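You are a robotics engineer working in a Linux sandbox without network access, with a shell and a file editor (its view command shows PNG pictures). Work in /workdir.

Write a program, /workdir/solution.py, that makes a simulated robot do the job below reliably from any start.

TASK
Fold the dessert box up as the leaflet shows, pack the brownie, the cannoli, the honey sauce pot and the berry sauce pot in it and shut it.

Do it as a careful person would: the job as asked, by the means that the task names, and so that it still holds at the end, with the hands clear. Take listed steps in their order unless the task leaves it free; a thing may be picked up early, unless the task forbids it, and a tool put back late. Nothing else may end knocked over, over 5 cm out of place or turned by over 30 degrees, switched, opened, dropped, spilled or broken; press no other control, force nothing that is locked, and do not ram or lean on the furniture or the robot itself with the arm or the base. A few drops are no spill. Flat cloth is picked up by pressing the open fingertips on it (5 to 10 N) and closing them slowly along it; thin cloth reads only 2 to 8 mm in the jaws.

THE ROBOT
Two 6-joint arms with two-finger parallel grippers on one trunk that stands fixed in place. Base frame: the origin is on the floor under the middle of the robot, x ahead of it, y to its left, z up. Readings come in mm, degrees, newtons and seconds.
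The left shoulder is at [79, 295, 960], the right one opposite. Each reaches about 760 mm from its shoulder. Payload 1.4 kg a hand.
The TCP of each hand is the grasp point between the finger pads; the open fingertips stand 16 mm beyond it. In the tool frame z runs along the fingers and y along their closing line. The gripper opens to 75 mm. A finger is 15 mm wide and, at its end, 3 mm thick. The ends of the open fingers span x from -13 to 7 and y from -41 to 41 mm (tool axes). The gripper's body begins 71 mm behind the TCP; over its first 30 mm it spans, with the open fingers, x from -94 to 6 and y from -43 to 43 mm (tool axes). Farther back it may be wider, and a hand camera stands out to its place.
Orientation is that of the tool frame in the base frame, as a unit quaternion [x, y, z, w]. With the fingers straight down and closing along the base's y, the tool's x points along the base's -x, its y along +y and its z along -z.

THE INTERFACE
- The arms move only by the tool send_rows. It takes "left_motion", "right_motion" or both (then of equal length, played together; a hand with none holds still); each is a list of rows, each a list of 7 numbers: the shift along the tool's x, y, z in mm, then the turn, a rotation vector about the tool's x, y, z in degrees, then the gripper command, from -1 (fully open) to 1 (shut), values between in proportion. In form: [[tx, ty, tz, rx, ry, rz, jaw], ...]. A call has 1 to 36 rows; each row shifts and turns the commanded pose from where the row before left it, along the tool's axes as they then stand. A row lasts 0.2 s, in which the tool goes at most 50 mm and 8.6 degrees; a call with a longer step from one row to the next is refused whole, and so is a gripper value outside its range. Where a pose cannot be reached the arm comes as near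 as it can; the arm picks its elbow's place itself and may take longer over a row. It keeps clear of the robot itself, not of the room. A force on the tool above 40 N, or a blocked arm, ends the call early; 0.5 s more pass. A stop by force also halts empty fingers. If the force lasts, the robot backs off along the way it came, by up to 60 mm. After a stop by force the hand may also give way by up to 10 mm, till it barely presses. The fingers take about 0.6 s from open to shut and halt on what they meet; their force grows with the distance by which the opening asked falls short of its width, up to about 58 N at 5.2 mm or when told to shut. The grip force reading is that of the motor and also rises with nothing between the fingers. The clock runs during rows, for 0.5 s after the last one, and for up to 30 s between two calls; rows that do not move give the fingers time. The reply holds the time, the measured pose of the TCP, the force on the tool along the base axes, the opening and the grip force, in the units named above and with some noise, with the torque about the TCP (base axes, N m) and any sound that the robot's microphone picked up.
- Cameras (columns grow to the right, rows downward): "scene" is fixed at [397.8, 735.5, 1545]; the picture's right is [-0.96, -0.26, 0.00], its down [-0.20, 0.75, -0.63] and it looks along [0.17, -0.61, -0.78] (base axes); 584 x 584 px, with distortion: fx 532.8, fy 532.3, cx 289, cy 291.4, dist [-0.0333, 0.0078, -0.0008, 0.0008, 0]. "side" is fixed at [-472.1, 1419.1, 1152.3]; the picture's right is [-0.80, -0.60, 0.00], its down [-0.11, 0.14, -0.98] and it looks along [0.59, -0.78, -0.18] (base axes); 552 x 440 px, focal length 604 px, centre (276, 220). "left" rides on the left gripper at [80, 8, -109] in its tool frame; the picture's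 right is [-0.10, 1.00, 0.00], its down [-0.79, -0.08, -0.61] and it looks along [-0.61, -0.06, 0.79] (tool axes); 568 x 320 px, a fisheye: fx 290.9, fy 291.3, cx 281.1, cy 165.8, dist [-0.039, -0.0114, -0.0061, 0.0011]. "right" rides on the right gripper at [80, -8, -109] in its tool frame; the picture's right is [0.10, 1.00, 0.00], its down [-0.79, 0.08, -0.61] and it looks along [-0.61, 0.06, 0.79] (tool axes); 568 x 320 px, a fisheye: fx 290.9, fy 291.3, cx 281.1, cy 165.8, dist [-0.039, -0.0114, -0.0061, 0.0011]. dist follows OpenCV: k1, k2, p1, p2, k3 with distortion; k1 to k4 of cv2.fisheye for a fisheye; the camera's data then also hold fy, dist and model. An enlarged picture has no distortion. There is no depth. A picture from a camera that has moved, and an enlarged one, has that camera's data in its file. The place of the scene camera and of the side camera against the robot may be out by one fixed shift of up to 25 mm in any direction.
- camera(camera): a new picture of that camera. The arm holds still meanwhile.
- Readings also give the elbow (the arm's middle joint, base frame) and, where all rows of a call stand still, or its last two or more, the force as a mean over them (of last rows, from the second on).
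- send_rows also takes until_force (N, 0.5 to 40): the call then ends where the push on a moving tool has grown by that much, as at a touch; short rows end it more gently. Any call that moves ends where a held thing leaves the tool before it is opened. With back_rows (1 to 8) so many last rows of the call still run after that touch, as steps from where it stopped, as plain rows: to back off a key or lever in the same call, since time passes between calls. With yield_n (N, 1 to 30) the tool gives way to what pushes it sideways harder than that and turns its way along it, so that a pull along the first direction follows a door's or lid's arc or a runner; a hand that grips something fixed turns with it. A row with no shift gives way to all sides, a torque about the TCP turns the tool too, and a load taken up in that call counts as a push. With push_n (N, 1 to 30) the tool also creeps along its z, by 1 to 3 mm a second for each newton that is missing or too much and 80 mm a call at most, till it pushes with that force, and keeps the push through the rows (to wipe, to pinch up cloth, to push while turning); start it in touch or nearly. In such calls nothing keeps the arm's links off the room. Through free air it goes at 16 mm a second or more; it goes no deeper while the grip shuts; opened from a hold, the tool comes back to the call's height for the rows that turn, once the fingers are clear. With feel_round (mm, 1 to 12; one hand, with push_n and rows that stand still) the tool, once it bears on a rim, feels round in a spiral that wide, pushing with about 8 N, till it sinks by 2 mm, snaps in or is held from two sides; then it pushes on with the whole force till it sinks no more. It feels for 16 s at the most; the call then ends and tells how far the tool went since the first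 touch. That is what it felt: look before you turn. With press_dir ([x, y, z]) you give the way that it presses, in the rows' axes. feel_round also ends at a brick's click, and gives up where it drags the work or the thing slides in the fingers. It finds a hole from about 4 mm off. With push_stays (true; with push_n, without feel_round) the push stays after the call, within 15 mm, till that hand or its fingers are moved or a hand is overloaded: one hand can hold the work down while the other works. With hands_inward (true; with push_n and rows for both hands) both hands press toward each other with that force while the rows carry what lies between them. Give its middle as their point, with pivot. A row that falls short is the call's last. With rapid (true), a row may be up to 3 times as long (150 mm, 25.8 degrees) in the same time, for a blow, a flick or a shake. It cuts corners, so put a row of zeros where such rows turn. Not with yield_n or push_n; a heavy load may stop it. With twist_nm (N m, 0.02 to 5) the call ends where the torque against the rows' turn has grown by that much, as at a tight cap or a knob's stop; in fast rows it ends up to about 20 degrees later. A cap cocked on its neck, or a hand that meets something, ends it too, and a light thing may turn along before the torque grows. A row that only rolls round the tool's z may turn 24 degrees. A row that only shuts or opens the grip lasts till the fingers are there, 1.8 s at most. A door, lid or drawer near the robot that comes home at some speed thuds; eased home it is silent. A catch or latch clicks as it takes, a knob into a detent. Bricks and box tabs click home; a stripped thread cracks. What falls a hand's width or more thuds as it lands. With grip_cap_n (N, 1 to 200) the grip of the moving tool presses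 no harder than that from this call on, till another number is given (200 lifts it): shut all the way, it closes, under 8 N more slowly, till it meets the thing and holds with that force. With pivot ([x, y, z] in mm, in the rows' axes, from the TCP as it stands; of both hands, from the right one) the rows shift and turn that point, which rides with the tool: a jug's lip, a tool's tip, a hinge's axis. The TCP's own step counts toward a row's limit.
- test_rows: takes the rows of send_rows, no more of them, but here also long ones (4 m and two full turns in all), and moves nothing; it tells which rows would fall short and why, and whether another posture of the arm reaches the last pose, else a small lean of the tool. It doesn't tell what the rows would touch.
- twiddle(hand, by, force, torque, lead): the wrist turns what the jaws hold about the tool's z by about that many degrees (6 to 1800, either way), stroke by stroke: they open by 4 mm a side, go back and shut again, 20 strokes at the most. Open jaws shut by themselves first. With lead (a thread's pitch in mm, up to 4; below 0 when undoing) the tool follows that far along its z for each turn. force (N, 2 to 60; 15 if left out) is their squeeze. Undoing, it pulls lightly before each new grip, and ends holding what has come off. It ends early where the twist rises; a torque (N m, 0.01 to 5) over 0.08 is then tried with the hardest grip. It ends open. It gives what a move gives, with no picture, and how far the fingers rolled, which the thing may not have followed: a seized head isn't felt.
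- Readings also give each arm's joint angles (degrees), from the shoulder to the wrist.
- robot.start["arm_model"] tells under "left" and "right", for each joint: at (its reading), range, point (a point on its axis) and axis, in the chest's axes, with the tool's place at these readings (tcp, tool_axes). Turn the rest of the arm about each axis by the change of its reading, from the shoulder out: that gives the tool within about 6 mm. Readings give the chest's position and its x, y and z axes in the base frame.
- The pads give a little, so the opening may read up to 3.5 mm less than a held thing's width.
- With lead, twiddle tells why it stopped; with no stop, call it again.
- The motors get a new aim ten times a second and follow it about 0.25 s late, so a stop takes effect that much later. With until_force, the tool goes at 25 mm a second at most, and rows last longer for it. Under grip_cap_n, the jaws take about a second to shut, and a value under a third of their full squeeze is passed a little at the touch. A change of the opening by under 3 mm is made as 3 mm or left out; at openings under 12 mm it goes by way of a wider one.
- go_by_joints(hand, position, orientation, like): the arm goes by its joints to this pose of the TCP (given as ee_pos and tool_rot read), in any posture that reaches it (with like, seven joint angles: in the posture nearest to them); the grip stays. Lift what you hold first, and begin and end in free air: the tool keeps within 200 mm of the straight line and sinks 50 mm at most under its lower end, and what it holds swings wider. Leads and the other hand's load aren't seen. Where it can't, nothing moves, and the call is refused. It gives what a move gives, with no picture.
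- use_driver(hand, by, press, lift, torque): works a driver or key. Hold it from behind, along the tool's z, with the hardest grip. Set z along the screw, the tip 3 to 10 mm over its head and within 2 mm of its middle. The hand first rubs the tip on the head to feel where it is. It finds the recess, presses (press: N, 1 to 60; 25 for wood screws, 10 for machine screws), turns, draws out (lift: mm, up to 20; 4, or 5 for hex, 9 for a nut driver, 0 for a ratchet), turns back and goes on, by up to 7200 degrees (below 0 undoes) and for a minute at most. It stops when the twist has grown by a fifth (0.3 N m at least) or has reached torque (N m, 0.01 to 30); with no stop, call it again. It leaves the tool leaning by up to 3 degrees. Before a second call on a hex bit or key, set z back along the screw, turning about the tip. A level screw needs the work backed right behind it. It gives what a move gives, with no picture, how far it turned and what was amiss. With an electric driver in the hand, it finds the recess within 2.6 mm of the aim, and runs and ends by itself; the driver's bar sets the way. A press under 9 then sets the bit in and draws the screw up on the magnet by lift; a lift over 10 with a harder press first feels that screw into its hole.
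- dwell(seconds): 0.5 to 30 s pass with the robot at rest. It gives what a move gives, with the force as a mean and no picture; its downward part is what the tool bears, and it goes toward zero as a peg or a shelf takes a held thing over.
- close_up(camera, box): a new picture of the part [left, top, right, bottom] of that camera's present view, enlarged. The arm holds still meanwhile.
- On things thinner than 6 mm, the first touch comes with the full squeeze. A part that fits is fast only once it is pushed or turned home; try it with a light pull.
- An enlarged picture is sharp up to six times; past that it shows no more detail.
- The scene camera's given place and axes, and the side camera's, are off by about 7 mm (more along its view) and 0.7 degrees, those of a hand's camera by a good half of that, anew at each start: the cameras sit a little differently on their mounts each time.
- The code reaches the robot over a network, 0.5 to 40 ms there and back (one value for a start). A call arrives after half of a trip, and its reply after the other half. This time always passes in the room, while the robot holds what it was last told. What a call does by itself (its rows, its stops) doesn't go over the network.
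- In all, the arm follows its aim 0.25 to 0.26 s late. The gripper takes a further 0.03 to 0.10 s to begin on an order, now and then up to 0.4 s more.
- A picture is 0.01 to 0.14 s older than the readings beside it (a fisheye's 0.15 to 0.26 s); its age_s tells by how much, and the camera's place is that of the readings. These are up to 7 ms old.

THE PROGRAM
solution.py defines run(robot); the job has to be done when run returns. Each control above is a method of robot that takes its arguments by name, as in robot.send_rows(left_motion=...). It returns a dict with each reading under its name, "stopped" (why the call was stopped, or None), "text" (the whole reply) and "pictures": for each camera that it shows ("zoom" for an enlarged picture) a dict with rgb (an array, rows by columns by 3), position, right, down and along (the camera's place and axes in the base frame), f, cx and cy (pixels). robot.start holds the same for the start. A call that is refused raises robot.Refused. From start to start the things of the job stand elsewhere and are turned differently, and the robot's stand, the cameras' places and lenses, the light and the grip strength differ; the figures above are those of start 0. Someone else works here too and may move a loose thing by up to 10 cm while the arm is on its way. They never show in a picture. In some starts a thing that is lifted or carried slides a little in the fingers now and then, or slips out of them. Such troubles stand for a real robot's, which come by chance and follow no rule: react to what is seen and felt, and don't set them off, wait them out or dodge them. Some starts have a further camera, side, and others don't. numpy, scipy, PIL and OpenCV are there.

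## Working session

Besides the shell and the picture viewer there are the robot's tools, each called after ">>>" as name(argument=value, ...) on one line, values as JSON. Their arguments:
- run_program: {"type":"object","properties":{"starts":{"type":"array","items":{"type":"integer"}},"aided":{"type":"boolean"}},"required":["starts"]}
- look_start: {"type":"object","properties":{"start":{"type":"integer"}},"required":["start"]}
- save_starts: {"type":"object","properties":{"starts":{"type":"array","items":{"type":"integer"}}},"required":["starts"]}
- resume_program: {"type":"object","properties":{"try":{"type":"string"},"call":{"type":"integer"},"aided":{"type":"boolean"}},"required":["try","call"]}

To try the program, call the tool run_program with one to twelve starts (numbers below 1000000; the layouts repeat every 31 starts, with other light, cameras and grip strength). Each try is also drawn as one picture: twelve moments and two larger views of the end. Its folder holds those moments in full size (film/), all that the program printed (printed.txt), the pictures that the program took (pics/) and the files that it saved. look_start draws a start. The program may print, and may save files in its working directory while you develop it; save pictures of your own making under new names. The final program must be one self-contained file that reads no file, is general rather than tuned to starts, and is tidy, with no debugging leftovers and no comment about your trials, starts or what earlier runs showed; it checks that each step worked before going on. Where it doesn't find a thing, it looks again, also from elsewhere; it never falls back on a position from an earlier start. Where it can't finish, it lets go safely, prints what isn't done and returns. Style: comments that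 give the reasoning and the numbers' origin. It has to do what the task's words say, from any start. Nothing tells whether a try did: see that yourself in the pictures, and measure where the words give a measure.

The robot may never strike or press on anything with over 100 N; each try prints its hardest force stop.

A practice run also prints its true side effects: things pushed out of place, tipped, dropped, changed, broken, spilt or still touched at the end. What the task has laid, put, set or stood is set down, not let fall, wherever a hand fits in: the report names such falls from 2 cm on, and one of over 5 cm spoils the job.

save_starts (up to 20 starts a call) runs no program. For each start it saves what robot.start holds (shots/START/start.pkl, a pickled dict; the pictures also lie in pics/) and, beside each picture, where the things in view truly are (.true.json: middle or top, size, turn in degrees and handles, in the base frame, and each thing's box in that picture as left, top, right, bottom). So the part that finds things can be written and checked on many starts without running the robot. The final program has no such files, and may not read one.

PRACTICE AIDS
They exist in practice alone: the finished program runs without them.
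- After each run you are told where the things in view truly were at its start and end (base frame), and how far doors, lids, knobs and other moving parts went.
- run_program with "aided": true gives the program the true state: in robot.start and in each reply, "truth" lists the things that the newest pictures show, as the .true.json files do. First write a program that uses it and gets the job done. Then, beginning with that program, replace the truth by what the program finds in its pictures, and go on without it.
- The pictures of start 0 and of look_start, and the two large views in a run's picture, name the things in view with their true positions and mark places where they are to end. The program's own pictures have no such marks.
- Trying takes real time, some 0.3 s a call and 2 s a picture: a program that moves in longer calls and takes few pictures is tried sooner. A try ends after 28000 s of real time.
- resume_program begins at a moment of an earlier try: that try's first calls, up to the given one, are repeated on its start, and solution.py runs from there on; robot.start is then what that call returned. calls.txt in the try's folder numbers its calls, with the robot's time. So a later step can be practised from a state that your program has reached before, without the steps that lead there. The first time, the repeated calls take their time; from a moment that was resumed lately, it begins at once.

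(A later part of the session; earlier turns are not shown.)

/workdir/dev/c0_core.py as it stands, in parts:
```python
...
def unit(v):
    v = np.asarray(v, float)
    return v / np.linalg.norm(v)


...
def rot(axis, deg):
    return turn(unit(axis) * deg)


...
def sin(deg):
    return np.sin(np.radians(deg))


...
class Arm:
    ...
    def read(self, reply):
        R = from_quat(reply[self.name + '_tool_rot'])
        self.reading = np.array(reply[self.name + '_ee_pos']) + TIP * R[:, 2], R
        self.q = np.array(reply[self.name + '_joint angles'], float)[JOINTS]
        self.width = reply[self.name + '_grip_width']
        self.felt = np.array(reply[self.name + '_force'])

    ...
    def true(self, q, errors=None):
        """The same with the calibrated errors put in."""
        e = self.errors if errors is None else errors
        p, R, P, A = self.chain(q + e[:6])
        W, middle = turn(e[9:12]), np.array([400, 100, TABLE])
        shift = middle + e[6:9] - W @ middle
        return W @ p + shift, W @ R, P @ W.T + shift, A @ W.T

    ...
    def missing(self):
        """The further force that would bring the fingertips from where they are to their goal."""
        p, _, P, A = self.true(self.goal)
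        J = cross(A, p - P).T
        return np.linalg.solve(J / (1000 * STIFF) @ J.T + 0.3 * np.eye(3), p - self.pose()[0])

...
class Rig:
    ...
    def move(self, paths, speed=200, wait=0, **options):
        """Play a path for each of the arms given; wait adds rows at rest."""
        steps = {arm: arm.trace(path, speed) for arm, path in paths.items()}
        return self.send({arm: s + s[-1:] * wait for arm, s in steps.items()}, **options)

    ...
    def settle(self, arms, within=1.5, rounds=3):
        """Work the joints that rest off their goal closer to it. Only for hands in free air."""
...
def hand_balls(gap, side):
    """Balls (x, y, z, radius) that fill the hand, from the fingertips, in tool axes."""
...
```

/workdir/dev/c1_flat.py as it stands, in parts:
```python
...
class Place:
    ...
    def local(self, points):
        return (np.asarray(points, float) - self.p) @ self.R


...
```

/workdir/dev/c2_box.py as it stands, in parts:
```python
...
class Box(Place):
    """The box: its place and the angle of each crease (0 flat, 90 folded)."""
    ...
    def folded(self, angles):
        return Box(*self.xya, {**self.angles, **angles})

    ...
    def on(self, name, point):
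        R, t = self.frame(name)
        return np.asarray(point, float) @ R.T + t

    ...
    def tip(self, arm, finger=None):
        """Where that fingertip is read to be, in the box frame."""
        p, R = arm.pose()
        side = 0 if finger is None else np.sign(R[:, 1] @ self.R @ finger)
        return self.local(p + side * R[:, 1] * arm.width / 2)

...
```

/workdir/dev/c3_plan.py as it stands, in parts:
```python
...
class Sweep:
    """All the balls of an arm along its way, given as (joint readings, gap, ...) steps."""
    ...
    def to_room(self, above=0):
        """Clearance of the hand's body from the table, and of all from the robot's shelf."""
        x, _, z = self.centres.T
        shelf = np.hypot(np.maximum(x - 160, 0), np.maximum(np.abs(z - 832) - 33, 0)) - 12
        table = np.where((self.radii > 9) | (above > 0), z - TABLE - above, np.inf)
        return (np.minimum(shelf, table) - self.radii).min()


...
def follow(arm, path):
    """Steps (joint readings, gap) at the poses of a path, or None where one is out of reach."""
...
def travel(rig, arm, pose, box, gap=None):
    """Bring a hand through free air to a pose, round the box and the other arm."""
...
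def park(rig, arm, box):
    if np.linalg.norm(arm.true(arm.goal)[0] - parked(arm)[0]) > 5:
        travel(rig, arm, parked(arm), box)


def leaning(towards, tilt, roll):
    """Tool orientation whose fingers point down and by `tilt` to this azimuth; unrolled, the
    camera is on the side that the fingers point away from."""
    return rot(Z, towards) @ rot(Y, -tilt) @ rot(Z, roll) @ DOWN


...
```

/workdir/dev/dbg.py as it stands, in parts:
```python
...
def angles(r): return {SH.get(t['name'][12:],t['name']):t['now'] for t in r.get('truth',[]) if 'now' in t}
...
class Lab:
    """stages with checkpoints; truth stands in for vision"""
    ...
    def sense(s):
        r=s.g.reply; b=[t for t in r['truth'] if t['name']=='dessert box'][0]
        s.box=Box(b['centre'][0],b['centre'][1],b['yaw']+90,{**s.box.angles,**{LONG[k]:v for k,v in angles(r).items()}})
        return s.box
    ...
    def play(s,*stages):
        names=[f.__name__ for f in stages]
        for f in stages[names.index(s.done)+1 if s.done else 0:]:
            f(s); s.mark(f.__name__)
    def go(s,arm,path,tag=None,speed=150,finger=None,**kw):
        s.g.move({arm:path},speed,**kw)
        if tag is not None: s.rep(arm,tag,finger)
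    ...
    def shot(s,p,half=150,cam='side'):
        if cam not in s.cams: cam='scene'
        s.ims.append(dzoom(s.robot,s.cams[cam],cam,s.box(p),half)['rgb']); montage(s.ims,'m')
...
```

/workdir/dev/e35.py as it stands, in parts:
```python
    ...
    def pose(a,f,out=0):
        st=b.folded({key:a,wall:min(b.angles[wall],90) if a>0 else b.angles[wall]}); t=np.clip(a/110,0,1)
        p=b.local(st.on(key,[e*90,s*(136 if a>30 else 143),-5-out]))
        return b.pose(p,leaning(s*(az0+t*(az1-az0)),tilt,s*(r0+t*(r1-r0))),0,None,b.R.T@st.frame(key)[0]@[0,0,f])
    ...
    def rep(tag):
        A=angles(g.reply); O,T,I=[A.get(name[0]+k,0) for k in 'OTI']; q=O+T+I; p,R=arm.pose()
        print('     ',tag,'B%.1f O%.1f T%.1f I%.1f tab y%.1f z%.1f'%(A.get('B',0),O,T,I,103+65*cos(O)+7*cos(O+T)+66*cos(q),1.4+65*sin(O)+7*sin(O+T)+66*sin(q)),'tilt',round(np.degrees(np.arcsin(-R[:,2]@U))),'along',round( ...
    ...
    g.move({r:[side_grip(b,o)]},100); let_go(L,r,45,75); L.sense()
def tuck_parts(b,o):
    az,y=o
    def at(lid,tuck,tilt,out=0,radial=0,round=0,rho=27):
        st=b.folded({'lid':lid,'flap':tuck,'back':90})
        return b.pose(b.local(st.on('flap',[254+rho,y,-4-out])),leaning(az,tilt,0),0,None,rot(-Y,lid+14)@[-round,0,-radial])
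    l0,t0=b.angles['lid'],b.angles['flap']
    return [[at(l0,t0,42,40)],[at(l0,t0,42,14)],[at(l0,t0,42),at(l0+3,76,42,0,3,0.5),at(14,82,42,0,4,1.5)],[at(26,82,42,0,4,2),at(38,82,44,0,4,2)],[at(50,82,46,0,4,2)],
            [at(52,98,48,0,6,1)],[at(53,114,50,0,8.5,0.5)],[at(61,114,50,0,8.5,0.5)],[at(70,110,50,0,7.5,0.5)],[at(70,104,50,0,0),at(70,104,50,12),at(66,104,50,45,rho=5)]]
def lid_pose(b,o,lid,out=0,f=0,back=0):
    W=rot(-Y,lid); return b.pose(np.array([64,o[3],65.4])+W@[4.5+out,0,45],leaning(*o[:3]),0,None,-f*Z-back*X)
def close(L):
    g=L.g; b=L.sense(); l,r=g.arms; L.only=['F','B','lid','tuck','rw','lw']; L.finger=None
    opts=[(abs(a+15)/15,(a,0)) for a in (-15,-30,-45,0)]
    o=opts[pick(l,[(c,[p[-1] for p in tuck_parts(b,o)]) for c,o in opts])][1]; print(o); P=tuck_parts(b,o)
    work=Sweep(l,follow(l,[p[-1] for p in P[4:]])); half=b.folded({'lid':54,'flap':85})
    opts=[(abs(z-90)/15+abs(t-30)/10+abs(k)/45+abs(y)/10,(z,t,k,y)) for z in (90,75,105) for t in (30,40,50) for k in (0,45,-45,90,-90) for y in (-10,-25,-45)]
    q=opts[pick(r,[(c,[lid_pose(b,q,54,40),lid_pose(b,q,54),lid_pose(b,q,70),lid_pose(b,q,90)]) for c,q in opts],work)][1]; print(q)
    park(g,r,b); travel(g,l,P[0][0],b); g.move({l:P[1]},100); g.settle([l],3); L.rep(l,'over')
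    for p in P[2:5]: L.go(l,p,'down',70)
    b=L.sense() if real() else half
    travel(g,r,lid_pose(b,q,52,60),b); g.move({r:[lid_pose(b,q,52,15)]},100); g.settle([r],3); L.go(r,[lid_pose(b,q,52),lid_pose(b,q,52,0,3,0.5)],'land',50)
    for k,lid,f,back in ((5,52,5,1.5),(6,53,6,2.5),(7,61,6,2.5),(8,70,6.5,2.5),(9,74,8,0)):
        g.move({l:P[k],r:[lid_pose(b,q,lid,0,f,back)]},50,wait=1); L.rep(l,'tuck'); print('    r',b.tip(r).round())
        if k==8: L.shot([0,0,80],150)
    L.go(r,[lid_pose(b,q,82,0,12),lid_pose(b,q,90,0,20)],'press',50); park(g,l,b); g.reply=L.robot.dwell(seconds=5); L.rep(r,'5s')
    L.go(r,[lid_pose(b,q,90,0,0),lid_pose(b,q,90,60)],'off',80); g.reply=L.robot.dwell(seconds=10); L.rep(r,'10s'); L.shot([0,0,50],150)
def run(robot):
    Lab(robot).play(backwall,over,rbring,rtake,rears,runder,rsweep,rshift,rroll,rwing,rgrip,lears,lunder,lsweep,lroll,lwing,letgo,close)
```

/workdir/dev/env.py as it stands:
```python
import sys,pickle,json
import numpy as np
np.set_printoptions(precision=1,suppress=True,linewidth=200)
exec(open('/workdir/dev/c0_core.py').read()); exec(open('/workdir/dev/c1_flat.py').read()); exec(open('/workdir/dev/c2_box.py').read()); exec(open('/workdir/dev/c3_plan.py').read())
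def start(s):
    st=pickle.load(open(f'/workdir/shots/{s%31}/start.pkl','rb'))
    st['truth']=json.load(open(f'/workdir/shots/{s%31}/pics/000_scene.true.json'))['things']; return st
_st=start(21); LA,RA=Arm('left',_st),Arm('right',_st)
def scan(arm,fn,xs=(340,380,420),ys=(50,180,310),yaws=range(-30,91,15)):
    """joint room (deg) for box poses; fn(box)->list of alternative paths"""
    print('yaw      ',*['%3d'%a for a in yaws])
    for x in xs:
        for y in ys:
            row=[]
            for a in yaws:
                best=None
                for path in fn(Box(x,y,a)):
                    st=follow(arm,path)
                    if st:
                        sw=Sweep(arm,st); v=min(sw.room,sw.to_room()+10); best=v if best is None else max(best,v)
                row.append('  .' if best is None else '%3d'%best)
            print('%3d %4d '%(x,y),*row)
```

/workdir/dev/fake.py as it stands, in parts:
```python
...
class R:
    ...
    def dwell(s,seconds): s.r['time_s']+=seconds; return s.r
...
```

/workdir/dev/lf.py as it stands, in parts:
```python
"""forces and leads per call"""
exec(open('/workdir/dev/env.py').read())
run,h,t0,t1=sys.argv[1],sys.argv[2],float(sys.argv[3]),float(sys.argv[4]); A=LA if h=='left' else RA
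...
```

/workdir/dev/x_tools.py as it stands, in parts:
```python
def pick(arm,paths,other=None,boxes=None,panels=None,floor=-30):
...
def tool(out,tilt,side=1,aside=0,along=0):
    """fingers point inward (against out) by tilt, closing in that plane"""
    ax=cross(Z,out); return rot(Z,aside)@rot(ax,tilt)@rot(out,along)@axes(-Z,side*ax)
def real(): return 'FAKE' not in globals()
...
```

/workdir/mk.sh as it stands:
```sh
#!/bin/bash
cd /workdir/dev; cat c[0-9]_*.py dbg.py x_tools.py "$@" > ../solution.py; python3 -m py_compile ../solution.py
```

>>> resume_program(try="059_start21", call=192, aided=true)

```text
start 21: the program ran to its end; ended at 438 s after 25 calls; force stops 0; side effects: none; picture: runs/061_start21/film.png
truly, at the start (base frame, mm): dessert box middle [386.0, 152.0, 741.0], turned -87.0 degrees; brownie middle [471.0, -182.0, 762.0], turned -103.0 degrees; dessert box inside top [390.0, 152.0, 743.0], turned -87.0 degrees; cannoli middle [546.0, -178.0, 763.0], turned -91.0 degrees; honey sauce pot middle [399.0, -141.0, 762.0], turned -95.0 degrees; berry sauce pot middle [329.0, -190.0, 762.0], turned -95.0 degrees; dessert box front wall middle [290.0, 147.0, 741.0], turned to 0.0 degrees (shut 90.0, open 0.0); dessert box right front ear middle [297.0, 19.0, 741.0], turned to -0.0 degrees (shut 90.0, open 0.0); dessert box right outer wall middle [392.0, 16.0, 741.0], turned to 0.0 degrees (shut 90.0, open 0.0); dessert box left front ear middle [284.0, 276.0, 741.0], turned to -0.0 degrees (shut 90.0, open 0.0); dessert box left outer wall middle [379.0, 288.0, 741.0], turned to 0.0 degrees (shut 90.0, open 0.0); dessert box right wall top middle [394.0, -20.0, 741.0], turned to 0.0 degrees (shut 90.0, open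 0.0); dessert box back wall middle [482.0, 157.0, 741.0], turned to -0.0 degrees (shut 90.0, open 0.0); dessert box left wall top middle [378.0, 324.0, 741.0], turned to 0.0 degrees (shut 90.0, open 0.0); dessert box right inner wall middle [396.0, -55.0, 741.0], turned to 0.0 degrees (shut 90.0, open 0.0); dessert box right back ear middle [487.0, 28.0, 741.0], turned to 0.0 degrees (shut 90.0, open 0.0)
truly, at the end (base frame, mm): dessert box middle [471.0, 75.0, 741.0], turned -94.0 degrees; brownie middle [471.0, -182.0, 762.0], turned -103.0 degrees; dessert box inside top [475.0, 75.0, 743.0], turned -94.0 degrees; cannoli middle [546.0, -179.0, 763.0], turned -91.0 degrees; honey sauce pot middle [399.0, -141.0, 762.0], turned -95.0 degrees; berry sauce pot middle [329.0, -191.0, 762.0], turned -95.0 degrees; dessert box lid middle [482.0, 74.0, 841.0], turned to 55.0 degrees (shut 90.0, open 0.0); dessert box tuck flap middle [403.0, 80.0, 866.0], turned to 54.3 degrees (shut 90.0, open 0.0); dessert box right lid wing middle [461.0, -17.0, 822.0], turned to 89.2 degrees (shut 90.0, open 0.0); dessert box right wall top middle [464.0, -25.0, 806.0], turned to 92.1 degrees (shut 90.0, open 0.0); dessert box right inner wall middle [464.0, -21.0, 774.0], turned to 87.3 degrees (shut 90.0, open 0.0); dessert box back wall middle [534.0, 70.0, 774.0], turned to 91.2 degrees (shut 90.0, open 0.0); dessert box front wall middle [408.0, 80.0, 774.0], turned to 91.0 degrees (shut 90.0, open 0.0); dessert box left lid wing middle [474.0, 162.0, 822.0], turned to 101.8 degrees (shut 90.0, open 0.0); dessert box right outer wall middle [464.0, -28.0, 774.0], turned to 89.6 degrees (shut 90.0, open 0.0); dessert box right back ear middle [498.0, -27.0, 772.0], turned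 to 89.6 degrees (shut 90.0, open 0.0)
truly, parts that move: dessert box front wall turns from 90 (shut) to 0 (open) degrees: 0 at the start, 0 to 91.2 on the way, 91 at the end; dessert box right front ear turns from 90 (shut) to 0 (open) degrees: -0 at the start, -0 to 89.6 on the way, 89.6 at the end; dessert box right outer wall turns from 90 (shut) to 0 (open) degrees: 0 at the start, 0 to 89.6 on the way, 89.6 at the end; dessert box left front ear turns from 90 (shut) to 0 (open) degrees: -0 at the start, -0 to -0 on the way, -0 at the end; dessert box left outer wall turns from 90 (shut) to 0 (open) degrees: 0 at the start, 0 to 89.6 on the way, 89.6 at the end; dessert box right wall top turns from 90 (shut) to 0 (open) degrees: 0 at the start, 0 to 92.1 on the way, 92.1 at the end; dessert box back wall turns from 90 (shut) to 0 (open) degrees: -0 at the start, -0 to 91.2 on the way, 91.2 at the end; dessert box left wall top turns from 90 (shut) to 0 (open) degrees: 0 at the start, 0 to 92.8 on the way, 92.8 at the end
pick 18.0 2 [48. 36. 99. 99.]
(-45, 0)
pick 16.0 66 [ 42. 100.  23.  99.]
(75, 40, -45, -10)
394 over l [ 51.  -1. 221.] F [ 7. -3.  2.] w 0.0 box(454,68,741,y5,t0) B=89 F=89 lid=-1 lw=102 rw=89 tuck=66
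396 down l [ 11.   2. 188.] F [ 5. -3.  4.] w 0.0 B=91 F=89 lid=18 lw=102 rw=89 tuck=76
398 down l [-37.   5. 153.] F [ 5. -2.  2.] w 0.0 B=91 F=89 lid=39 lw=102 rw=89 tuck=80
399 down l [-50.   5. 133.] F [ 4. -2.  2.] w 0.0 F=89 lid=48 lw=102 rw=89 tuck=83
406 land r [ 36. -12.  95.] F [10.  2.  1.] w 0.0 B=91 F=89 lid=48 lw=102 rw=89 tuck=84
407 tuck l [-53.   9. 113.] F [-5. -1.  5.] w 0.0 box(456,69,741,y4,t0) B=91 F=89 lid=56 lw=102 rw=89 tuck=90
    r [ 34. -13.  91.]
408 tuck l [-43.  15. 105.] F [-3. -1.  4.] w 0.0 box(469,71,741,y0,t0) B=91 F=90 lid=60 lw=102 rw=89 tuck=91
    r [ 34. -14.  93.]
409 tuck l [-39.  16.  96.] F [-2.  1.  4.] w 0.0 box(478,72,741,y-4,t0) B=91 F=90 lid=70 rw=89 tuck=75
    r [ 29. -15.  88.]
411 tuck l [-21.   5. 106.] F [ 0. -0.  3.] w 0.0 box(467,69,741,y-5,t0) B=91 F=90 lid=84 rw=89 tuck=65
    r [ 14. -17.  72.]
413 tuck l [-100.   -2.  125.] F [ 2. -0. -3.] w 0.0 B=91 F=90 lid=84 rw=89 tuck=64
    r [ 13. -18.  72.]
415 press r [ 12. -15.  67.] F [-1. -2. 24.] w 0.0 B=91 F=91 lid=87 rw=89 tuck=48
424 5s r [ 12. -15.  68.] F [-1. -2. 25.] w 0.0 B=91 F=91 lid=87 rw=89 tuck=41
426 off r [ 19. -12. 124.] F [-0.  0. -2.] w 0.0 box(471,75,741,y-4,t0) B=91 F=91 lid=55 lw=102 rw=89 tuck=54
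437 10s r [ 19. -12. 124.] F [-0.  0. -2.] w 0.0 B=91 F=91 lid=55 lw=102 rw=89 tuck=54
## close: call 217 t 437.8 box(471,75,741,y-4,t0) B=91 F=91 lid=55 lw=102 rI=87 rO=90 rT=92 rbe=90 rw=89 tuck=54
```

```bash
cd /workdir; cp dev/e35.py dev/e36.py; python3 - <<'E'
s=open('/workdir/dev/e36.py').read()
s=s[:s.index('def tuck_parts')]+'''def tuck_parts(b,o):
    az,y=o
    def at(lid,tuck,out=0,radial=0,round=0,rho=32):
        st=b.folded({'lid':lid,'flap':tuck,'back':90})
        return b.pose(b.local(st.on('flap',[254+rho,y,-4-out])),leaning(az,50,0),0,None,rot(-Y,lid+16)@[-round,0,-radial])
    l0,t0=b.angles['lid'],b.angles['flap']
    return [[at(l0,t0,40)],[at(l0,t0,14)],[at(l0,t0),at(l0+3,78,0,3,0.5),at(14,85,0,4,1.5)],[at(26,85,0,4,2),at(38,85,0,4,2)],[at(48,85,0,4,2)],
            [at(49,100,0,6.5,1.5)],[at(50,114,0,9,1.5)],[at(51,115,0,9,1.5)],[at(60,115,0,9,1.5)],[at(69,113,0,8.5,2)],[at(70,105,0,4,2)],[at(70,104),at(70,104,12),at(66,104,45,rho=5)]]
def lid_pose(b,o,lid,out=0,f=0):
    W=rot(-Y,lid); return b.pose(np.array([64,-25,65.4])+W@[4.5+out,0,80],leaning(*o[:3]),0,None,-f*unit(Z-0.4*leaning(*o[:3])[:,2]))
def stop_pose(b,o,out=0,f=0,z=42):
    R=leaning(*o); p=np.array([65.4,0,z]); balls=hand_balls(0,-1); c=p+balls[:,:3]@R.T; low=c[:,2]<70
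    p[0]+=(65.4+balls[low,3]-c[low,0]).max()+out
    return b.pose(p,R,0,None,[-f,0,-0.3*f])
def close(L):
    g=L.g; b=L.sense(); l,r=g.arms; L.only=['F','B','lid','tuck','rw','lw']; L.finger=None
    opts=[(abs(a)/10,(a,0)) for a in (-15,-30,-45,0)]
    o=opts[pick(l,[(c,[p[-1] for p in tuck_parts(b,o)]) for c,o in opts])][1]; print(o); P=tuck_parts(b,o)
    work=Sweep(l,follow(l,[p[-1] for p in P[4:]])); half=b.folded({'lid':48,'flap':85})
    opts=[(abs(z-90)/15+abs(t-25)/10+abs(k+45)/45,(z,t,k)) for z in (90,75,105,60) for t in (20,30,40,50) for k in (0,45,-45,90,-90)]
    q=opts[pick(r,[(c,[stop_pose(b,q,20,0,90),stop_pose(b,q,15),stop_pose(b,q)]) for c,q in opts],work,[half],['lid','right wing','right outer'])][1]; print(q)
    w=opts[pick(r,[(c,[lid_pose(b,q,70,30),lid_pose(b,q,70),lid_pose(b,q,90)]) for c,q in opts],Sweep(l,follow(l,P[10])))][1]; print(w)
    park(g,r,b); travel(g,l,P[0][0],b); g.move({l:P[1]},100); g.settle([l],3); L.rep(l,'over')
    for p in P[2:5]: L.go(l,p,'down',70)
    b=L.sense() if real() else half
    travel(g,r,stop_pose(b,q,25,0,90),b); g.move({r:[stop_pose(b,q,15)]},100); L.go(r,[stop_pose(b,q,0,0)],'land',50)
    extra=np.zeros(6)
    for k,f in ((5,2.5),(6,5),(7,5),(8,5),(9,5),(10,0)):
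        g.move({l:[(*p[:3],p[3]+extra*(k<10)) for p in P[k]],r:[stop_pose(b,q,0,f)]},50,wait=1); L.rep(l,'tuck'); print('    r',b.tip(r).round(),'e',((l.pose()[0]-l.true(l.goal)[0])@b.R).round(),extra[:3]@b.R)
        extra[:3]+=0.7*l.missing()
        if k==9: L.shot([0,0,80],150)
    g.move({r:[stop_pose(b,q,15,0,90),lid_pose(b,w,70,30)]},130); L.go(r,[lid_pose(b,w,70),lid_pose(b,w,72,0,4)],'onlid',50); L.go(l,P[11],'off',100)
    L.go(r,[lid_pose(b,w,82,0,8),lid_pose(b,w,90,0,14)],'press',50); park(g,l,b); g.reply=L.robot.dwell(seconds=5); L.rep(r,'5s')
    L.go(r,[lid_pose(b,w,90,0,0),lid_pose(b,w,90,60)],'off',80); g.reply=L.robot.dwell(seconds=10); L.rep(r,'10s'); L.shot([0,0,50],150)
def run(robot):
    Lab(robot).play(backwall,over,rbring,rtake,rears,runder,rsweep,rshift,rroll,rwing,rgrip,lears,lunder,lsweep,lroll,lwing,letgo,close)
'''
open('/workdir/dev/e36.py','w').write(s)
E
./mk.sh e36.py; python3 dev/fake.py 21 v 2>&1 | grep -v '^[0-9 ]' | tail -8
```

```text
(35, 30, 0)
wall at 99.03546218828357
pick 11.97660932563528 2 [ 14.  47. 110.  22.]
(70, -15)
pick 15.5 2 [47. 32. 99. 99.]
(-45, 0)
Traceback (most recent call last):
ValueError: zero-size array to reduction operation maximum which has no identity
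```

```bash
cd /workdir; python3 - <<'E'
s=open('/workdir/dev/e36.py').read()
s=s.replace("p=np.array([65.4,0,z]); balls","p=np.array([65.4,0,42]); balls").replace("    return b.pose(p,R,0,None,[-f,0,-0.3*f])","    return b.pose(p+(z-42)*Z,R,0,None,[-f,0,-0.3*f])")
open('/workdir/dev/e36.py','w').write(s)
E
cat > /tmp/s1.py <<'E'
exec(open('/workdir/dev/env.py').read())
src=open('/workdir/dev/e36.py').read()
exec(src[src.index('def tuck_parts'):src.index('def close')])
b=Box(450,70,5).folded({'front':90,'back':88,'lid':0,'flap':62})
for az in (0,-15,-30,-45):
  P=tuck_parts(b,(az,0)); st=follow(LA,[p[-1] for p in P])
  print(az,[round(Sweep(LA,[s]).to_room()) for s in st],[round(Sweep(LA,[s]).room) for s in st])
E
python3 /tmp/s1.py
```

```text
0 [198, 175, 119, 62, 42, 44, 48, 47, 40, 36, 31, -4] [58, 58, 55, 52, 50, 50, 50, 50, 48, 46, 45, 45]
-15 [201, 178, 122, 66, 45, 47, 52, 51, 44, 40, 35, 0] [66, 71, 59, 47, 43, 43, 43, 43, 40, 38, 37, 36]
-30 [213, 191, 135, 79, 60, 62, 66, 66, 59, 54, 50, 13] [69, 71, 56, 43, 39, 39, 39, 39, 36, 34, 33, 31]
-45 [234, 212, 157, 102, 83, 86, 91, 90, 84, 77, 75, 37] [67, 72, 57, 43, 38, 38, 39, 38, 36, 33, 32, 30]
```

```bash
cd /workdir; python3 - <<'E'
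s=open('/workdir/dev/e36.py').read()
s=s.replace("at(70,104,12),at(66,104,45,rho=5)]]","at(70,104,12),at(70,110,18,rho=-30)]]")
open('/workdir/dev/e36.py','w').write(s)
E
./mk.sh e36.py; python3 dev/fake.py 21 v 2>&1 | grep -v '^[0-9 ]' | tail -7
```

```text
pick 20.0 3 [78. 21. 99. 99.]
(0, 0)
pick 4.580450630007819 37 [22. 52. 69.  8.]
(75, 50, -45)
pick 17.5 14 [63. 95. 22. 99.]
(90, 40, -90)
fake ok 21 334 s 163 calls
```

>>> resume_program(try="059_start21", call=192, aided=true)

```text
start 21: the program ran to its end; ended at 442 s after 28 calls; force stops 0; side effects: none; picture: runs/062_start21/film.png
truly, at the start (base frame, mm): dessert box middle [386.0, 152.0, 741.0], turned -87.0 degrees; brownie middle [471.0, -182.0, 762.0], turned -103.0 degrees; dessert box inside top [390.0, 152.0, 743.0], turned -87.0 degrees; cannoli middle [546.0, -178.0, 763.0], turned -91.0 degrees; honey sauce pot middle [399.0, -141.0, 762.0], turned -95.0 degrees; berry sauce pot middle [329.0, -190.0, 762.0], turned -95.0 degrees; dessert box front wall middle [290.0, 147.0, 741.0], turned to 0.0 degrees (shut 90.0, open 0.0); dessert box right front ear middle [297.0, 19.0, 741.0], turned to -0.0 degrees (shut 90.0, open 0.0); dessert box right outer wall middle [392.0, 16.0, 741.0], turned to 0.0 degrees (shut 90.0, open 0.0); dessert box left front ear middle [284.0, 276.0, 741.0], turned to -0.0 degrees (shut 90.0, open 0.0); dessert box left outer wall middle [379.0, 288.0, 741.0], turned to 0.0 degrees (shut 90.0, open 0.0); dessert box right wall top middle [394.0, -20.0, 741.0], turned to 0.0 degrees (shut 90.0, open 0.0); dessert box back wall middle [482.0, 157.0, 741.0], turned to -0.0 degrees (shut 90.0, open 0.0); dessert box left wall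 top middle [378.0, 324.0, 741.0], turned to 0.0 degrees (shut 90.0, open 0.0); dessert box right inner wall middle [396.0, -55.0, 741.0], turned to 0.0 degrees (shut 90.0, open 0.0); dessert box right back ear middle [487.0, 28.0, 741.0], turned to 0.0 degrees (shut 90.0, open 0.0)
truly, at the end (base frame, mm): dessert box middle [386.0, 115.0, 741.0], turned -123.0 degrees; brownie middle [471.0, -182.0, 762.0], turned -103.0 degrees; dessert box inside top [389.0, 113.0, 743.0], turned -123.0 degrees; cannoli middle [546.0, -179.0, 763.0], turned -91.0 degrees; honey sauce pot middle [399.0, -141.0, 762.0], turned -95.0 degrees; berry sauce pot middle [329.0, -191.0, 762.0], turned -95.0 degrees; dessert box lid middle [439.0, 80.0, 869.0], turned to -0.5 degrees (shut 90.0, open 0.0); dessert box right lid wing middle [369.0, 16.0, 870.0], turned to 89.2 degrees (shut 90.0, open 0.0); dessert box tuck flap middle [419.0, 93.0, 947.0], turned to 56.0 degrees (shut 90.0, open 0.0); dessert box back wall middle [440.0, 80.0, 774.0], turned to 90.4 degrees (shut 90.0, open 0.0); dessert box right wall top middle [331.0, 31.0, 806.0], turned to 92.1 degrees (shut 90.0, open 0.0); dessert box right back ear middle [361.0, 12.0, 773.0], turned to 89.6 degrees (shut 90.0, open 0.0); dessert box left lid wing middle [469.0, 170.0, 870.0], turned to 90.2 degrees (shut 90.0, open 0.0); dessert box right inner wall middle [333.0, 34.0, 774.0], turned to 87.3 degrees (shut 90.0, open 0.0); dessert box right outer wall middle [330.0, 28.0, 774.0], turned to 89.6 degrees (shut 90.0, open 0.0); dessert box left wall top middle [441.0, 199.0, 806.0], turned to 92.8 degrees (shut 90.0, open 0.0)
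truly, parts that move: dessert box front wall turns from 90 (shut) to 0 (open) degrees: 0 at the start, 0 to 89.5 on the way, 89.5 at the end; dessert box right front ear turns from 90 (shut) to 0 (open) degrees: -0 at the start, -0 to 89.6 on the way, 89.6 at the end; dessert box right outer wall turns from 90 (shut) to 0 (open) degrees: 0 at the start, 0 to 89.6 on the way, 89.6 at the end; dessert box left front ear turns from 90 (shut) to 0 (open) degrees: -0 at the start, -0 to -0 on the way, -0 at the end; dessert box left outer wall turns from 90 (shut) to 0 (open) degrees: 0 at the start, 0 to 89.6 on the way, 89.6 at the end; dessert box right wall top turns from 90 (shut) to 0 (open) degrees: 0 at the start, 0 to 92.1 on the way, 92.1 at the end; dessert box back wall turns from 90 (shut) to 0 (open) degrees: -0 at the start, -0 to 91.2 on the way, 90.4 at the end; dessert box left wall top turns from 90 (shut) to 0 (open) degrees: 0 at the start, 0 to 92.8 on the way, 92.8 at the end
pick 20.0 3 [78. 24. 99. 99.]
(0, 0)
pick 4.588404567342108 37 [27. 52. 69.  8.]
(75, 50, -45)
pick 17.5 14 [65. 95. 22. 99.]
(90, 40, -90)
395 over l [ 45.  -2. 224.] F [ 2. -0. -3.] w 0.0 box(454,68,741,y5,t0) B=89 F=89 lid=-1 lw=102 rw=89 tuck=66
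396 down l [  1.   0. 182.] F [ 4. -4.  3.] w 0.0 box(453,68,741,y5,t0) B=91 F=89 lid=14 lw=102 rw=89 tuck=92
398 down l [-48.   7. 138.] F [ 4. -4. -1.] w 0.0 F=89 lw=102 rw=89 tuck=68
399 down l [-58.   8. 119.] F [1. 1. 3.] w 0.0 F=89 lw=102 rw=89 tuck=68
406 land r [78. -2. 35.] F [10.  3. -2.] w 0.0 box(431,67,741,y1,t0) B=91 F=89 lid=2 lw=102 rw=89 tuck=68
407 tuck l [-45.   7. 115.] F [-2. -0.  3.] w 0.0 box(426,68,741,y0,t0) B=91 F=89 lid=2 lw=102 rw=89 tuck=68
    r [72.  2. 32.] e [ 6.  7. -9.] [0. 0. 0.]
408 tuck l [-40.   3. 114.] F [-3.  1.  2.] w 0.0 box(415,70,741,y-2,t0) B=91 F=90 lid=2 lw=102 rw=89 tuck=68
    r [54.  3. 26.] e [ 6.  3. -3.] [-3.6  0.2  3.6]
409 tuck l [-39.   3. 114.] F [-2.  1.  2.] w 0.0 box(414,70,741,y-2,t0) B=91 F=90 lid=2 lw=102 rw=89 tuck=68
    r [53.  2. 26.] e [ 7.  3. -1.] [-6.   0.4  5.6]
410 tuck l [-40.  -5. 110.] F [ 1. -1.  3.] w 0.0 B=91 F=90 lid=2 lw=102 rw=89 tuck=68
    r [53.  2. 26.] e [12. -5. 13.] [-8.3  0.4  7.2]
411 tuck l [-50.  -2.  84.] F [0. 0. 3.] w 0.0 B=91 F=90 lid=2 rw=89 tuck=68
    r [53.  2. 27.] e [ 7. -2.  6.] [-9.4  0.4  6. ]
412 tuck l [-52.  -1.  83.] F [ 3. -4. -1.] w 0.0 box(414,70,741,y-3,t0) B=91 F=90 lid=2 rw=89 tuck=68
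    r [67.  4. 30.] e [10. -1.  6.] [-10.3   0.5   5.8]
416 onlid r [-15. -26.  89.] F [6. 1. 0.] w 0.0 box(373,70,741,y-9,t0) B=91 F=90 lid=-1 lw=102 rw=89 tuck=58
418 off l [-75.  -1. 140.] F [ 2.  2. -4.] w 0.0 box(371,70,741,y-9,t0) B=91 F=90 lid=-1 lw=102 rw=89 tuck=56
419 press r [-41. -47.  12.] F [ 1. -1.  2.] w 0.0 box(358,75,743,y-13,t2) B=91 lid=-1 lw=102 rw=89 tuck=56
428 5s r [-41. -47.  10.] F [-2. -1.  2.] w 0.0 box(389,110,741,y-32,t0) B=90 F=90 rw=89
430 off r [-18. -22. 126.] F [ 0. -0. -2.] w 0.0 box(386,115,741,y-33,t0) B=90 lw=90 rw=89 tuck=56
441 10s r [-18. -22. 126.] F [ 0. -0. -2.] w 0.0 B=90 lw=90 rw=89 tuck=56
## close: call 220 t 441.7 box(386,115,741,y-33,t0) B=90 lw=90 rI=87 rO=90 rT=92 rbe=90 rfe=90 rw=89 tuck=56
```

```bash
cd /workdir; python3 - <<'E'
s=open('/workdir/dev/e36.py').read()
a=s.index('def tuck_parts'); b=s.index('def lid_pose')
s=s[:a]+'''def tuck_parts(b,o):
    az,y=o
    def at(lid,tuck,out=0,radial=0,round=0,rho=22):
        st=b.folded({'lid':lid,'flap':tuck,'back':90})
        return b.pose(b.local(st.on('flap',[254+rho,y,-4-out])),leaning(az,np.interp(lid+tuck,[130,175],[42,53]),0),0,None,rot(-Y,lid+12)@[-round,0,-radial])
    l0,t0=b.angles['lid'],b.angles['flap']
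    return [[at(l0,t0,40)],[at(l0,t0,14)],[at(l0,t0),at(l0+3,72,0,3,0.5),at(14,78,0,4.5,1.5)],[at(26,78,0,4.5,2),at(38,78,0,4.5,2)],[at(48,78,0,4.5,2)],
            [at(49,95,0,7.5,1.5)],[at(50,114,0,10.5,1.5)],[at(51,115,0,10.5,1.5)],[at(61,115,0,10.5,1.5)],[at(72,112,0,10,2)],[at(73,102,0,4.5,2)],[at(73,102),at(73,102,12),at(73,107,18,rho=-35)]]
'''+s[b:]
s=s.replace("opts=[(abs(a)/10,(a,0)) for a in (-15,-30,-45,0)]","opts=[(abs(a+25)/10,(a,0)) for a in (-15,-25,-35,-45)]").replace("L.go(l,p,'down',70)","L.go(l,p,'down',50)")
s=s.replace("((5,2.5),(6,5),(7,5),(8,5),(9,5),(10,0))","((5,3),(6,6),(7,6),(8,6),(9,6),(10,0))").replace("extra[:3]+=0.7*l.missing()","extra[:3]+=0.5*l.missing()")
s=s.replace("    b=L.sense() if real() else half\n    travel(g,r,stop","    b=L.sense() if real() else half\n    if b.angles['lid']<35: raise SystemExit\n    travel(g,r,stop")
open('/workdir/dev/e36.py','w').write(s)
E
./mk.sh e36.py; python3 dev/fake.py 21 v 2>&1 | grep -v '^[0-9 ]' | tail -7
```

```text
pick 20.0 1 [51. 25. 99. 99.]
(-25, 0)
pick 4.580450630007819 37 [22. 52. 68.  8.]
(75, 50, -45)
pick 18.5 9 [ 37. 104.  24.  99.]
(90, 30, -90)
fake ok 21 335 s 163 calls
```

>>> resume_program(try="059_start21", call=192, aided=true)

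```text
start 21: the program ran to its end; ended at 400 s after 8 calls; force stops 0; side effects: dessert box flap is still touched; picture: runs/063_start21/film.png
truly, at the start (base frame, mm): dessert box middle [386.0, 152.0, 741.0], turned -87.0 degrees; brownie middle [471.0, -182.0, 762.0], turned -103.0 degrees; dessert box inside top [390.0, 152.0, 743.0], turned -87.0 degrees; cannoli middle [546.0, -178.0, 763.0], turned -91.0 degrees; honey sauce pot middle [399.0, -141.0, 762.0], turned -95.0 degrees; berry sauce pot middle [329.0, -190.0, 762.0], turned -95.0 degrees; dessert box front wall middle [290.0, 147.0, 741.0], turned to 0.0 degrees (shut 90.0, open 0.0); dessert box right front ear middle [297.0, 19.0, 741.0], turned to -0.0 degrees (shut 90.0, open 0.0); dessert box right outer wall middle [392.0, 16.0, 741.0], turned to 0.0 degrees (shut 90.0, open 0.0); dessert box left front ear middle [284.0, 276.0, 741.0], turned to -0.0 degrees (shut 90.0, open 0.0); dessert box left outer wall middle [379.0, 288.0, 741.0], turned to 0.0 degrees (shut 90.0, open 0.0); dessert box right wall top middle [394.0, -20.0, 741.0], turned to 0.0 degrees (shut 90.0, open 0.0); dessert box back wall middle [482.0, 157.0, 741.0], turned to -0.0 degrees (shut 90.0, open 0.0); dessert box left wall top middle [378.0, 324.0, 741.0], turned to 0.0 degrees (shut 90.0, open 0.0); dessert box right inner wall middle [396.0, -55.0, 741.0], turned to 0.0 degrees (shut 90.0, open 0.0); dessert box right back ear middle [487.0, 28.0, 741.0], turned to 0.0 degrees (shut 90.0, open 0.0)
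truly, at the end (base frame, mm): dessert box middle [454.0, 68.0, 741.0], turned -85.0 degrees; brownie middle [471.0, -182.0, 762.0], turned -103.0 degrees; dessert box inside top [458.0, 69.0, 743.0], turned -85.0 degrees; cannoli middle [546.0, -179.0, 763.0], turned -91.0 degrees; honey sauce pot middle [399.0, -141.0, 762.0], turned -95.0 degrees; berry sauce pot middle [329.0, -191.0, 762.0], turned -95.0 degrees; dessert box tuck flap middle [426.0, 66.0, 893.0], turned to 95.0 degrees (shut 90.0, open 0.0); dessert box lid middle [482.0, 71.0, 859.0], turned to 32.1 degrees (shut 90.0, open 0.0); dessert box left lid wing middle [454.0, 156.0, 847.0], turned to 102.0 degrees (shut 90.0, open 0.0); dessert box front wall middle [390.0, 63.0, 774.0], turned to 89.4 degrees (shut 90.0, open 0.0); dessert box right lid wing middle [470.0, -23.0, 846.0], turned to 89.2 degrees (shut 90.0, open 0.0); dessert box left wall top middle [445.0, 168.0, 806.0], turned to 92.8 degrees (shut 90.0, open 0.0); dessert box right wall top middle [463.0, -31.0, 806.0], turned to 92.1 degrees (shut 90.0, open 0.0); dessert box left inner wall middle [445.0, 164.0, 774.0], turned to 86.6 degrees (shut 90.0, open 0.0); dessert box left outer wall middle [445.0, 172.0, 774.0], turned to 89.6 degrees (shut 90.0, open 0.0); dessert box back wall middle [517.0, 74.0, 774.0], turned to 91.2 degrees (shut 90.0, open 0.0)
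truly, parts that move: dessert box front wall turns from 90 (shut) to 0 (open) degrees: 0 at the start, 0 to 89.4 on the way, 89.4 at the end; dessert box right front ear turns from 90 (shut) to 0 (open) degrees: -0 at the start, -0 to 89.6 on the way, 89.6 at the end; dessert box right outer wall turns from 90 (shut) to 0 (open) degrees: 0 at the start, 0 to 89.6 on the way, 89.6 at the end; dessert box left front ear turns from 90 (shut) to 0 (open) degrees: -0 at the start, -0 to -0 on the way, -0 at the end; dessert box left outer wall turns from 90 (shut) to 0 (open) degrees: 0 at the start, 0 to 89.6 on the way, 89.6 at the end; dessert box right wall top turns from 90 (shut) to 0 (open) degrees: 0 at the start, 0 to 92.1 on the way, 92.1 at the end; dessert box back wall turns from 90 (shut) to 0 (open) degrees: -0 at the start, -0 to 91.2 on the way, 91.2 at the end; dessert box left wall top turns from 90 (shut) to 0 (open) degrees: 0 at the start, 0 to 92.8 on the way, 92.8 at the end
pick 20.0 1 [52. 29. 99. 99.]
(-25, 0)
pick 4.588404567342108 37 [27. 52. 68.  8.]
(75, 50, -45)
pick 18.5 9 [ 40. 104.  24.  99.]
(90, 30, -90)
394 over l [ 54.  -0. 217.] F [ 5. -3.  0.] w 0.0 box(454,68,741,y5,t0) B=89 F=89 lid=-1 lw=102 rw=89 tuck=66
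396 down l [ 14.   1. 188.] F [ 5. -3.  4.] w 0.0 B=91 F=89 lid=16 lw=102 rw=89 tuck=79
398 down l [-34.   3. 156.] F [ 4. -3.  2.] w 0.0 B=91 F=89 lid=34 lw=102 rw=89 tuck=86
400 down l [-44.   4. 141.] F [ 3. -4.  2.] w 0.0 F=89 lid=32 lw=102 rw=89 tuck=95
```

```bash
cd /workdir
cp dev/e36.py dev/e37.py; python3 - <<'E'
s=open('/workdir/dev/e37.py').read()
s=s[:s.index('def tuck_parts')]+'''def lower_parts(b,az):
    def at(lid,tuck,out=0,radial=0,round=0):
        st=b.folded({'lid':lid,'flap':tuck,'back':90})
        return b.pose(b.local(st.on('flap',[254+15,0,-4-out])),leaning(az,40,0),0,None,rot(-Y,lid+8)@[-round,0,-radial])
    l0,t0=b.angles['lid'],b.angles['flap']
    return [[at(l0,t0,40)],[at(l0,t0,14)],[at(l0,t0),at(l0+3,70,0,3,0.5),at(14,74,0,4,1.5),at(26,74,0,4,2),at(38,74,0,4,2)],[at(50,72,0,3.5,2),at(60,72,0,3,2),at(68,72,0,3,2)],[at(60,68,0,2,1),at(48,68,0,1,0.5),at(42,68,8),at(35,68,30)]]
def lower(L):
    g=L.g; b=L.sense(); l,r=g.arms; L.only=['F','B','lid','tuck','rw','lw']; L.finger=None
    opts=[(abs(a+40)/10,a) for a in (-15,-30,-45)]
    o=opts[pick(l,[(c,[p[-1] for p in lower_parts(b,o)]) for c,o in opts])][1]; print(o); P=lower_parts(b,o)
    park(g,r,b); travel(g,l,P[0][0],b); g.move({l:P[1]},100); g.settle([l],3); L.rep(l,'over')
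    for p in P[2:4]: L.go(l,p,'down',60)
    g.reply=L.robot.dwell(seconds=4); L.rep(l,'4s'); L.go(l,P[4],'off',80); L.box=b.folded({'lid':45}); L.sense()
def corner_parts(b,o):
    k,along=o
    def at(lid,tuck,f=0,up=0,wider=0,phi=None):
        st=b.folded({'lid':lid,'flap':tuck,'back':90}); far,near=b.local(st.on('lid',[254-35,0,0])),b.local(st.on('flap',[254+40,0,0]))
        d=far-near; gap=np.linalg.norm(d)+wider; phi=np.degrees(np.arctan2(d[2],d[0])) if phi is None else phi
        R=rot(-Y,phi)@rot(X,along)@tool(-X,0,k)
        return b.pose(far+(up+6*abs(sin(along)))*Z,R,gap,X,-f*rot(-Y,min(0,0))@Z)
    l0,t0=b.angles['lid'],b.angles['flap']
    return [[at(l0,t0,0,60,4)],[at(l0,t0,0,14,4)],[at(l0,t0,0,0,4),at(52,t0,3,0,3)],[at(52,80,3.5),at(52,92,3.5)],[at(52,105,3.5),at(52,120,3.5)],[at(60,120,3.5),at(67,120,3.5)],
            [at(68,110,4),at(69,100,4,0,8,28),at(70,100,4,0,22,15)],[at(80,100,6,0,22,10),at(90,100,14,0,22,10)],[at(90,100,0,0,22,10),at(90,100,0,60,22,10)]]
def close(L):
    g=L.g; b=L.sense(); l,r=g.arms; L.only=['F','B','lid','tuck','rw','lw']
    opts=[(abs(a)/10,(k,a)) for k in (1,-1) for a in (0,-15,15,-30,30)]
    o=opts[pick(l,[(c,[p[-1] for p in corner_parts(b,o)]) for c,o in opts])][1]; print(o); P=corner_parts(b,o)
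    travel(g,l,P[0][0],b); g.move({l:P[1]},100); g.settle([l],2); L.rep(l,'over',X)
    for p in P[2:8]:
        L.go(l,p,'corner',50,X,grip_cap_n=14,wait=1); print('    near',b.tip(l,-X).round(),'want',b.local(p[-1][0]).round(),round(p[-1][2]))
        if p is P[5]: L.shot([0,0,80],150)
    g.reply=L.robot.dwell(seconds=5); L.rep(l,'5s')
    L.go(l,P[8],'off',80); g.reply=L.robot.dwell(seconds=10); L.rep(l,'10s'); L.shot([0,0,50],150)
def run(robot):
    Lab(robot).play(backwall,over,rbring,rtake,rears,runder,rsweep,rshift,rroll,rwing,rgrip,lears,lunder,lsweep,lroll,lwing,letgo,lower,close)
'''
open('/workdir/dev/e37.py','w').write(s)
E
./mk.sh e37.py; python3 dev/fake.py 21 v 2>&1 | grep -v '^[0-9 ]' | tail -5
```

```text
pick 19.5 2 [78. 73. 99. 99.]
-45
pick 15.80645523002633 8 [19. 95. 99. 99.]
(-1, -30)
fake ok 21 335 s 160 calls
```

>>> resume_program(try="059_start21", call=192, aided=true)

```text
start 21: the program ran to its end; ended at 441 s after 24 calls; force stops 0; side effects: dessert box lid is still touched; picture: runs/064_start21/film.png
truly, at the start (base frame, mm): dessert box middle [386.0, 152.0, 741.0], turned -87.0 degrees; brownie middle [471.0, -182.0, 762.0], turned -103.0 degrees; dessert box inside top [390.0, 152.0, 743.0], turned -87.0 degrees; cannoli middle [546.0, -178.0, 763.0], turned -91.0 degrees; honey sauce pot middle [399.0, -141.0, 762.0], turned -95.0 degrees; berry sauce pot middle [329.0, -190.0, 762.0], turned -95.0 degrees; dessert box front wall middle [290.0, 147.0, 741.0], turned to 0.0 degrees (shut 90.0, open 0.0); dessert box right front ear middle [297.0, 19.0, 741.0], turned to -0.0 degrees (shut 90.0, open 0.0); dessert box right outer wall middle [392.0, 16.0, 741.0], turned to 0.0 degrees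 (shut 90.0, open 0.0); dessert box left front ear middle [284.0, 276.0, 741.0], turned to -0.0 degrees (shut 90.0, open 0.0); dessert box left outer wall middle [379.0, 288.0, 741.0], turned to 0.0 degrees (shut 90.0, open 0.0); dessert box right wall top middle [394.0, -20.0, 741.0], turned to 0.0 degrees (shut 90.0, open 0.0); dessert box back wall middle [482.0, 157.0, 741.0], turned to -0.0 degrees (shut 90.0, open 0.0); dessert box left wall top middle [378.0, 324.0, 741.0], turned to 0.0 degrees (shut 90.0, open 0.0); dessert box right inner wall middle [396.0, -55.0, 741.0], turned to 0.0 degrees (shut 90.0, open 0.0); dessert box right back ear middle [487.0, 28.0, 741.0], turned to 0.0 degrees (shut 90.0, open 0.0)
truly, at the end (base frame, mm): dessert box middle [462.0, 66.0, 741.0], turned -87.0 degrees; brownie middle [471.0, -182.0, 762.0], turned -103.0 degrees; dessert box inside top [466.0, 66.0, 743.0], turned -87.0 degrees; cannoli middle [546.0, -179.0, 763.0], turned -91.0 degrees; honey sauce pot middle [399.0, -141.0, 762.0], turned -95.0 degrees; berry sauce pot middle [329.0, -191.0, 762.0], turned -95.0 degrees; dessert box tuck flap middle [394.0, 62.0, 864.0], turned to 54.4 degrees (shut 90.0, open 0.0); dessert box lid middle [473.0, 67.0, 840.0], turned to 56.0 degrees (shut 90.0, open 0.0); dessert box front wall middle [399.0, 62.0, 774.0], turned to 90.7 degrees (shut 90.0, open 0.0); dessert box left lid wing middle [454.0, 153.0, 821.0], turned to 101.8 degrees (shut 90.0, open 0.0); dessert box right lid wing middle [464.0, -26.0, 821.0], turned to 89.2 degrees (shut 90.0, open 0.0); dessert box left wall top middle [456.0, 166.0, 806.0], turned to 92.8 degrees (shut 90.0, open 0.0); dessert box right wall top middle [468.0, -34.0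, 806.0], turned to 92.1 degrees (shut 90.0, open 0.0); dessert box left inner wall middle [457.0, 162.0, 774.0], turned to 86.6 degrees (shut 90.0, open 0.0); dessert box left outer wall middle [456.0, 169.0, 774.0], turned to 89.6 degrees (shut 90.0, open 0.0); dessert box right inner wall middle [468.0, -30.0, 774.0], turned to 87.3 degrees (shut 90.0, open 0.0)
truly, parts that move: dessert box front wall turns from 90 (shut) to 0 (open) degrees: 0 at the start, 0 to 91.2 on the way, 90.7 at the end; dessert box right front ear turns from 90 (shut) to 0 (open) degrees: -0 at the start, -0 to 89.6 on the way, 89.6 at the end; dessert box right outer wall turns from 90 (shut) to 0 (open) degrees: 0 at the start, 0 to 89.6 on the way, 89.6 at the end; dessert box left front ear turns from 90 (shut) to 0 (open) degrees: -0 at the start, -0 to -0 on the way, -0 at the end; dessert box left outer wall turns from 90 (shut) to 0 (open) degrees: 0 at the start, 0 to 89.6 on the way, 89.6 at the end; dessert box right wall top turns from 90 (shut) to 0 (open) degrees: 0 at the start, 0 to 92.1 on the way, 92.1 at the end; dessert box back wall turns from 90 (shut) to 0 (open) degrees: -0 at the start, -0 to 91.2 on the way, 91.2 at the end; dessert box left wall top turns from 90 (shut) to 0 (open) degrees: 0 at the start, 0 to 92.8 on the way, 92.8 at the end
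pick 19.5 2 [78. 77. 99. 99.]
-45
394 over l [ 62.  -0. 215.] F [ 7. -3.  1.] w 0.0 box(454,68,741,y5,t0) B=89 lid=-1 lw=102 rw=89 tuck=66
397 down l [-26.   3. 163.] F [ 4. -3.  3.] w 0.0 box(451,68,741,y4,t0) B=91 F=89 lid=38 lw=102 rw=89 tuck=72
399 down l [-60.   3. 102.] F [-0.  1.  4.] w 0.0 box(457,68,741,y5,t0) F=89 lid=66 lw=102 rw=89 tuck=71
403 4s l [-60.   3. 102.] F [-0.  1.  4.] w 0.0 box(459,68,741,y5,t0) F=89 lid=66 lw=102 rw=89 tuck=71
406 off l [-29.  -1. 200.] F [-1. -0. -5.] w 0.0 box(460,67,741,y5,t0) B=91 F=89 lid=38 lw=102 rw=89 tuck=68
## lower: call 201 t 405.7 box(460,67,741,y5,t0) B=91 F=89 lI=87 lO=90 lT=93 lid=38 lw=102 rT=92 rw=89 tuck=68
pick 3.6266330334064207 8 [ 7. 95. 99. 99.]
(-1, -30)
410 over l [ 11.  -0. 154.] F [ 9. -4.  1.] w 68.0 B=91 F=89 lid=38 lw=102 rw=89 tuck=68
412 corner l [-14.   6. 113.] F [ 6. -3.  1.] w 68.0 box(447,71,741,y6,t0) B=91 F=89 lid=56 lw=102 rw=89 tuck=68
    near [-81.   6. 117.] want [-40.  -0. 126.] 67
414 corner l [-22.   9. 108.] F [ 5. -3.  0.] w 53.4 box(452,71,741,y5,t0) B=91 F=89 lid=64 lw=102 rw=89 tuck=72
    near [-75.   9. 101.] want [-33.  -0. 120.] 54
416 corner l [-23.  11. 104.] F [ 4. -3.  0.] w 41.8 box(468,72,741,y4,t0) F=89 lid=70 lw=102 rw=89 tuck=74
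    near [-61.  12.  87.] want [-25.  -0. 116.] 40
418 corner l [-33.  13.  80.] F [1. 0. 5.] w 41.8 box(469,72,741,y3,t0) F=90 lid=84 lw=102 rw=89 tuck=69
    near [-66.  15.  54.] want [-34.  -0.  92.] 40
420 corner l [-30.   9.  85.] F [-5.  3.  2.] w 73.0 box(460,72,741,y4,t0) F=90 lid=80 lw=102 rw=89 tuck=68
    near [-102.    9.   69.] want [-56.   0.  91.] 72
422 corner l [-35.   7.  69.] F [-3.  2. 24.] w 72.8 box(459,72,741,y4,t0) F=91 lid=87 lw=102 rw=89 tuck=41
    near [-107.    7.   58.] want [-63.  -0.  64.] 72
427 5s l [-71.   7.  64.] F [-3.  2. 24.] w 72.8 F=91 lid=87 lw=102 rw=89 tuck=35
429 off l [-63.  -1. 124.] F [-1.  1. -3.] w 73.0 box(462,66,741,y3,t0) F=91 lid=56 lw=102 rw=89 tuck=54
440 10s l [-63.  -1. 124.] F [-1.  1. -3.] w 73.0 F=91 lid=56 lw=102 rw=89 tuck=54
## close: call 216 t 440.9 box(462,66,741,y3,t0) F=91 lI=87 lO=90 lT=93 lid=56 lw=102 rT=92 rfe=90 rw=89 tuck=54
```

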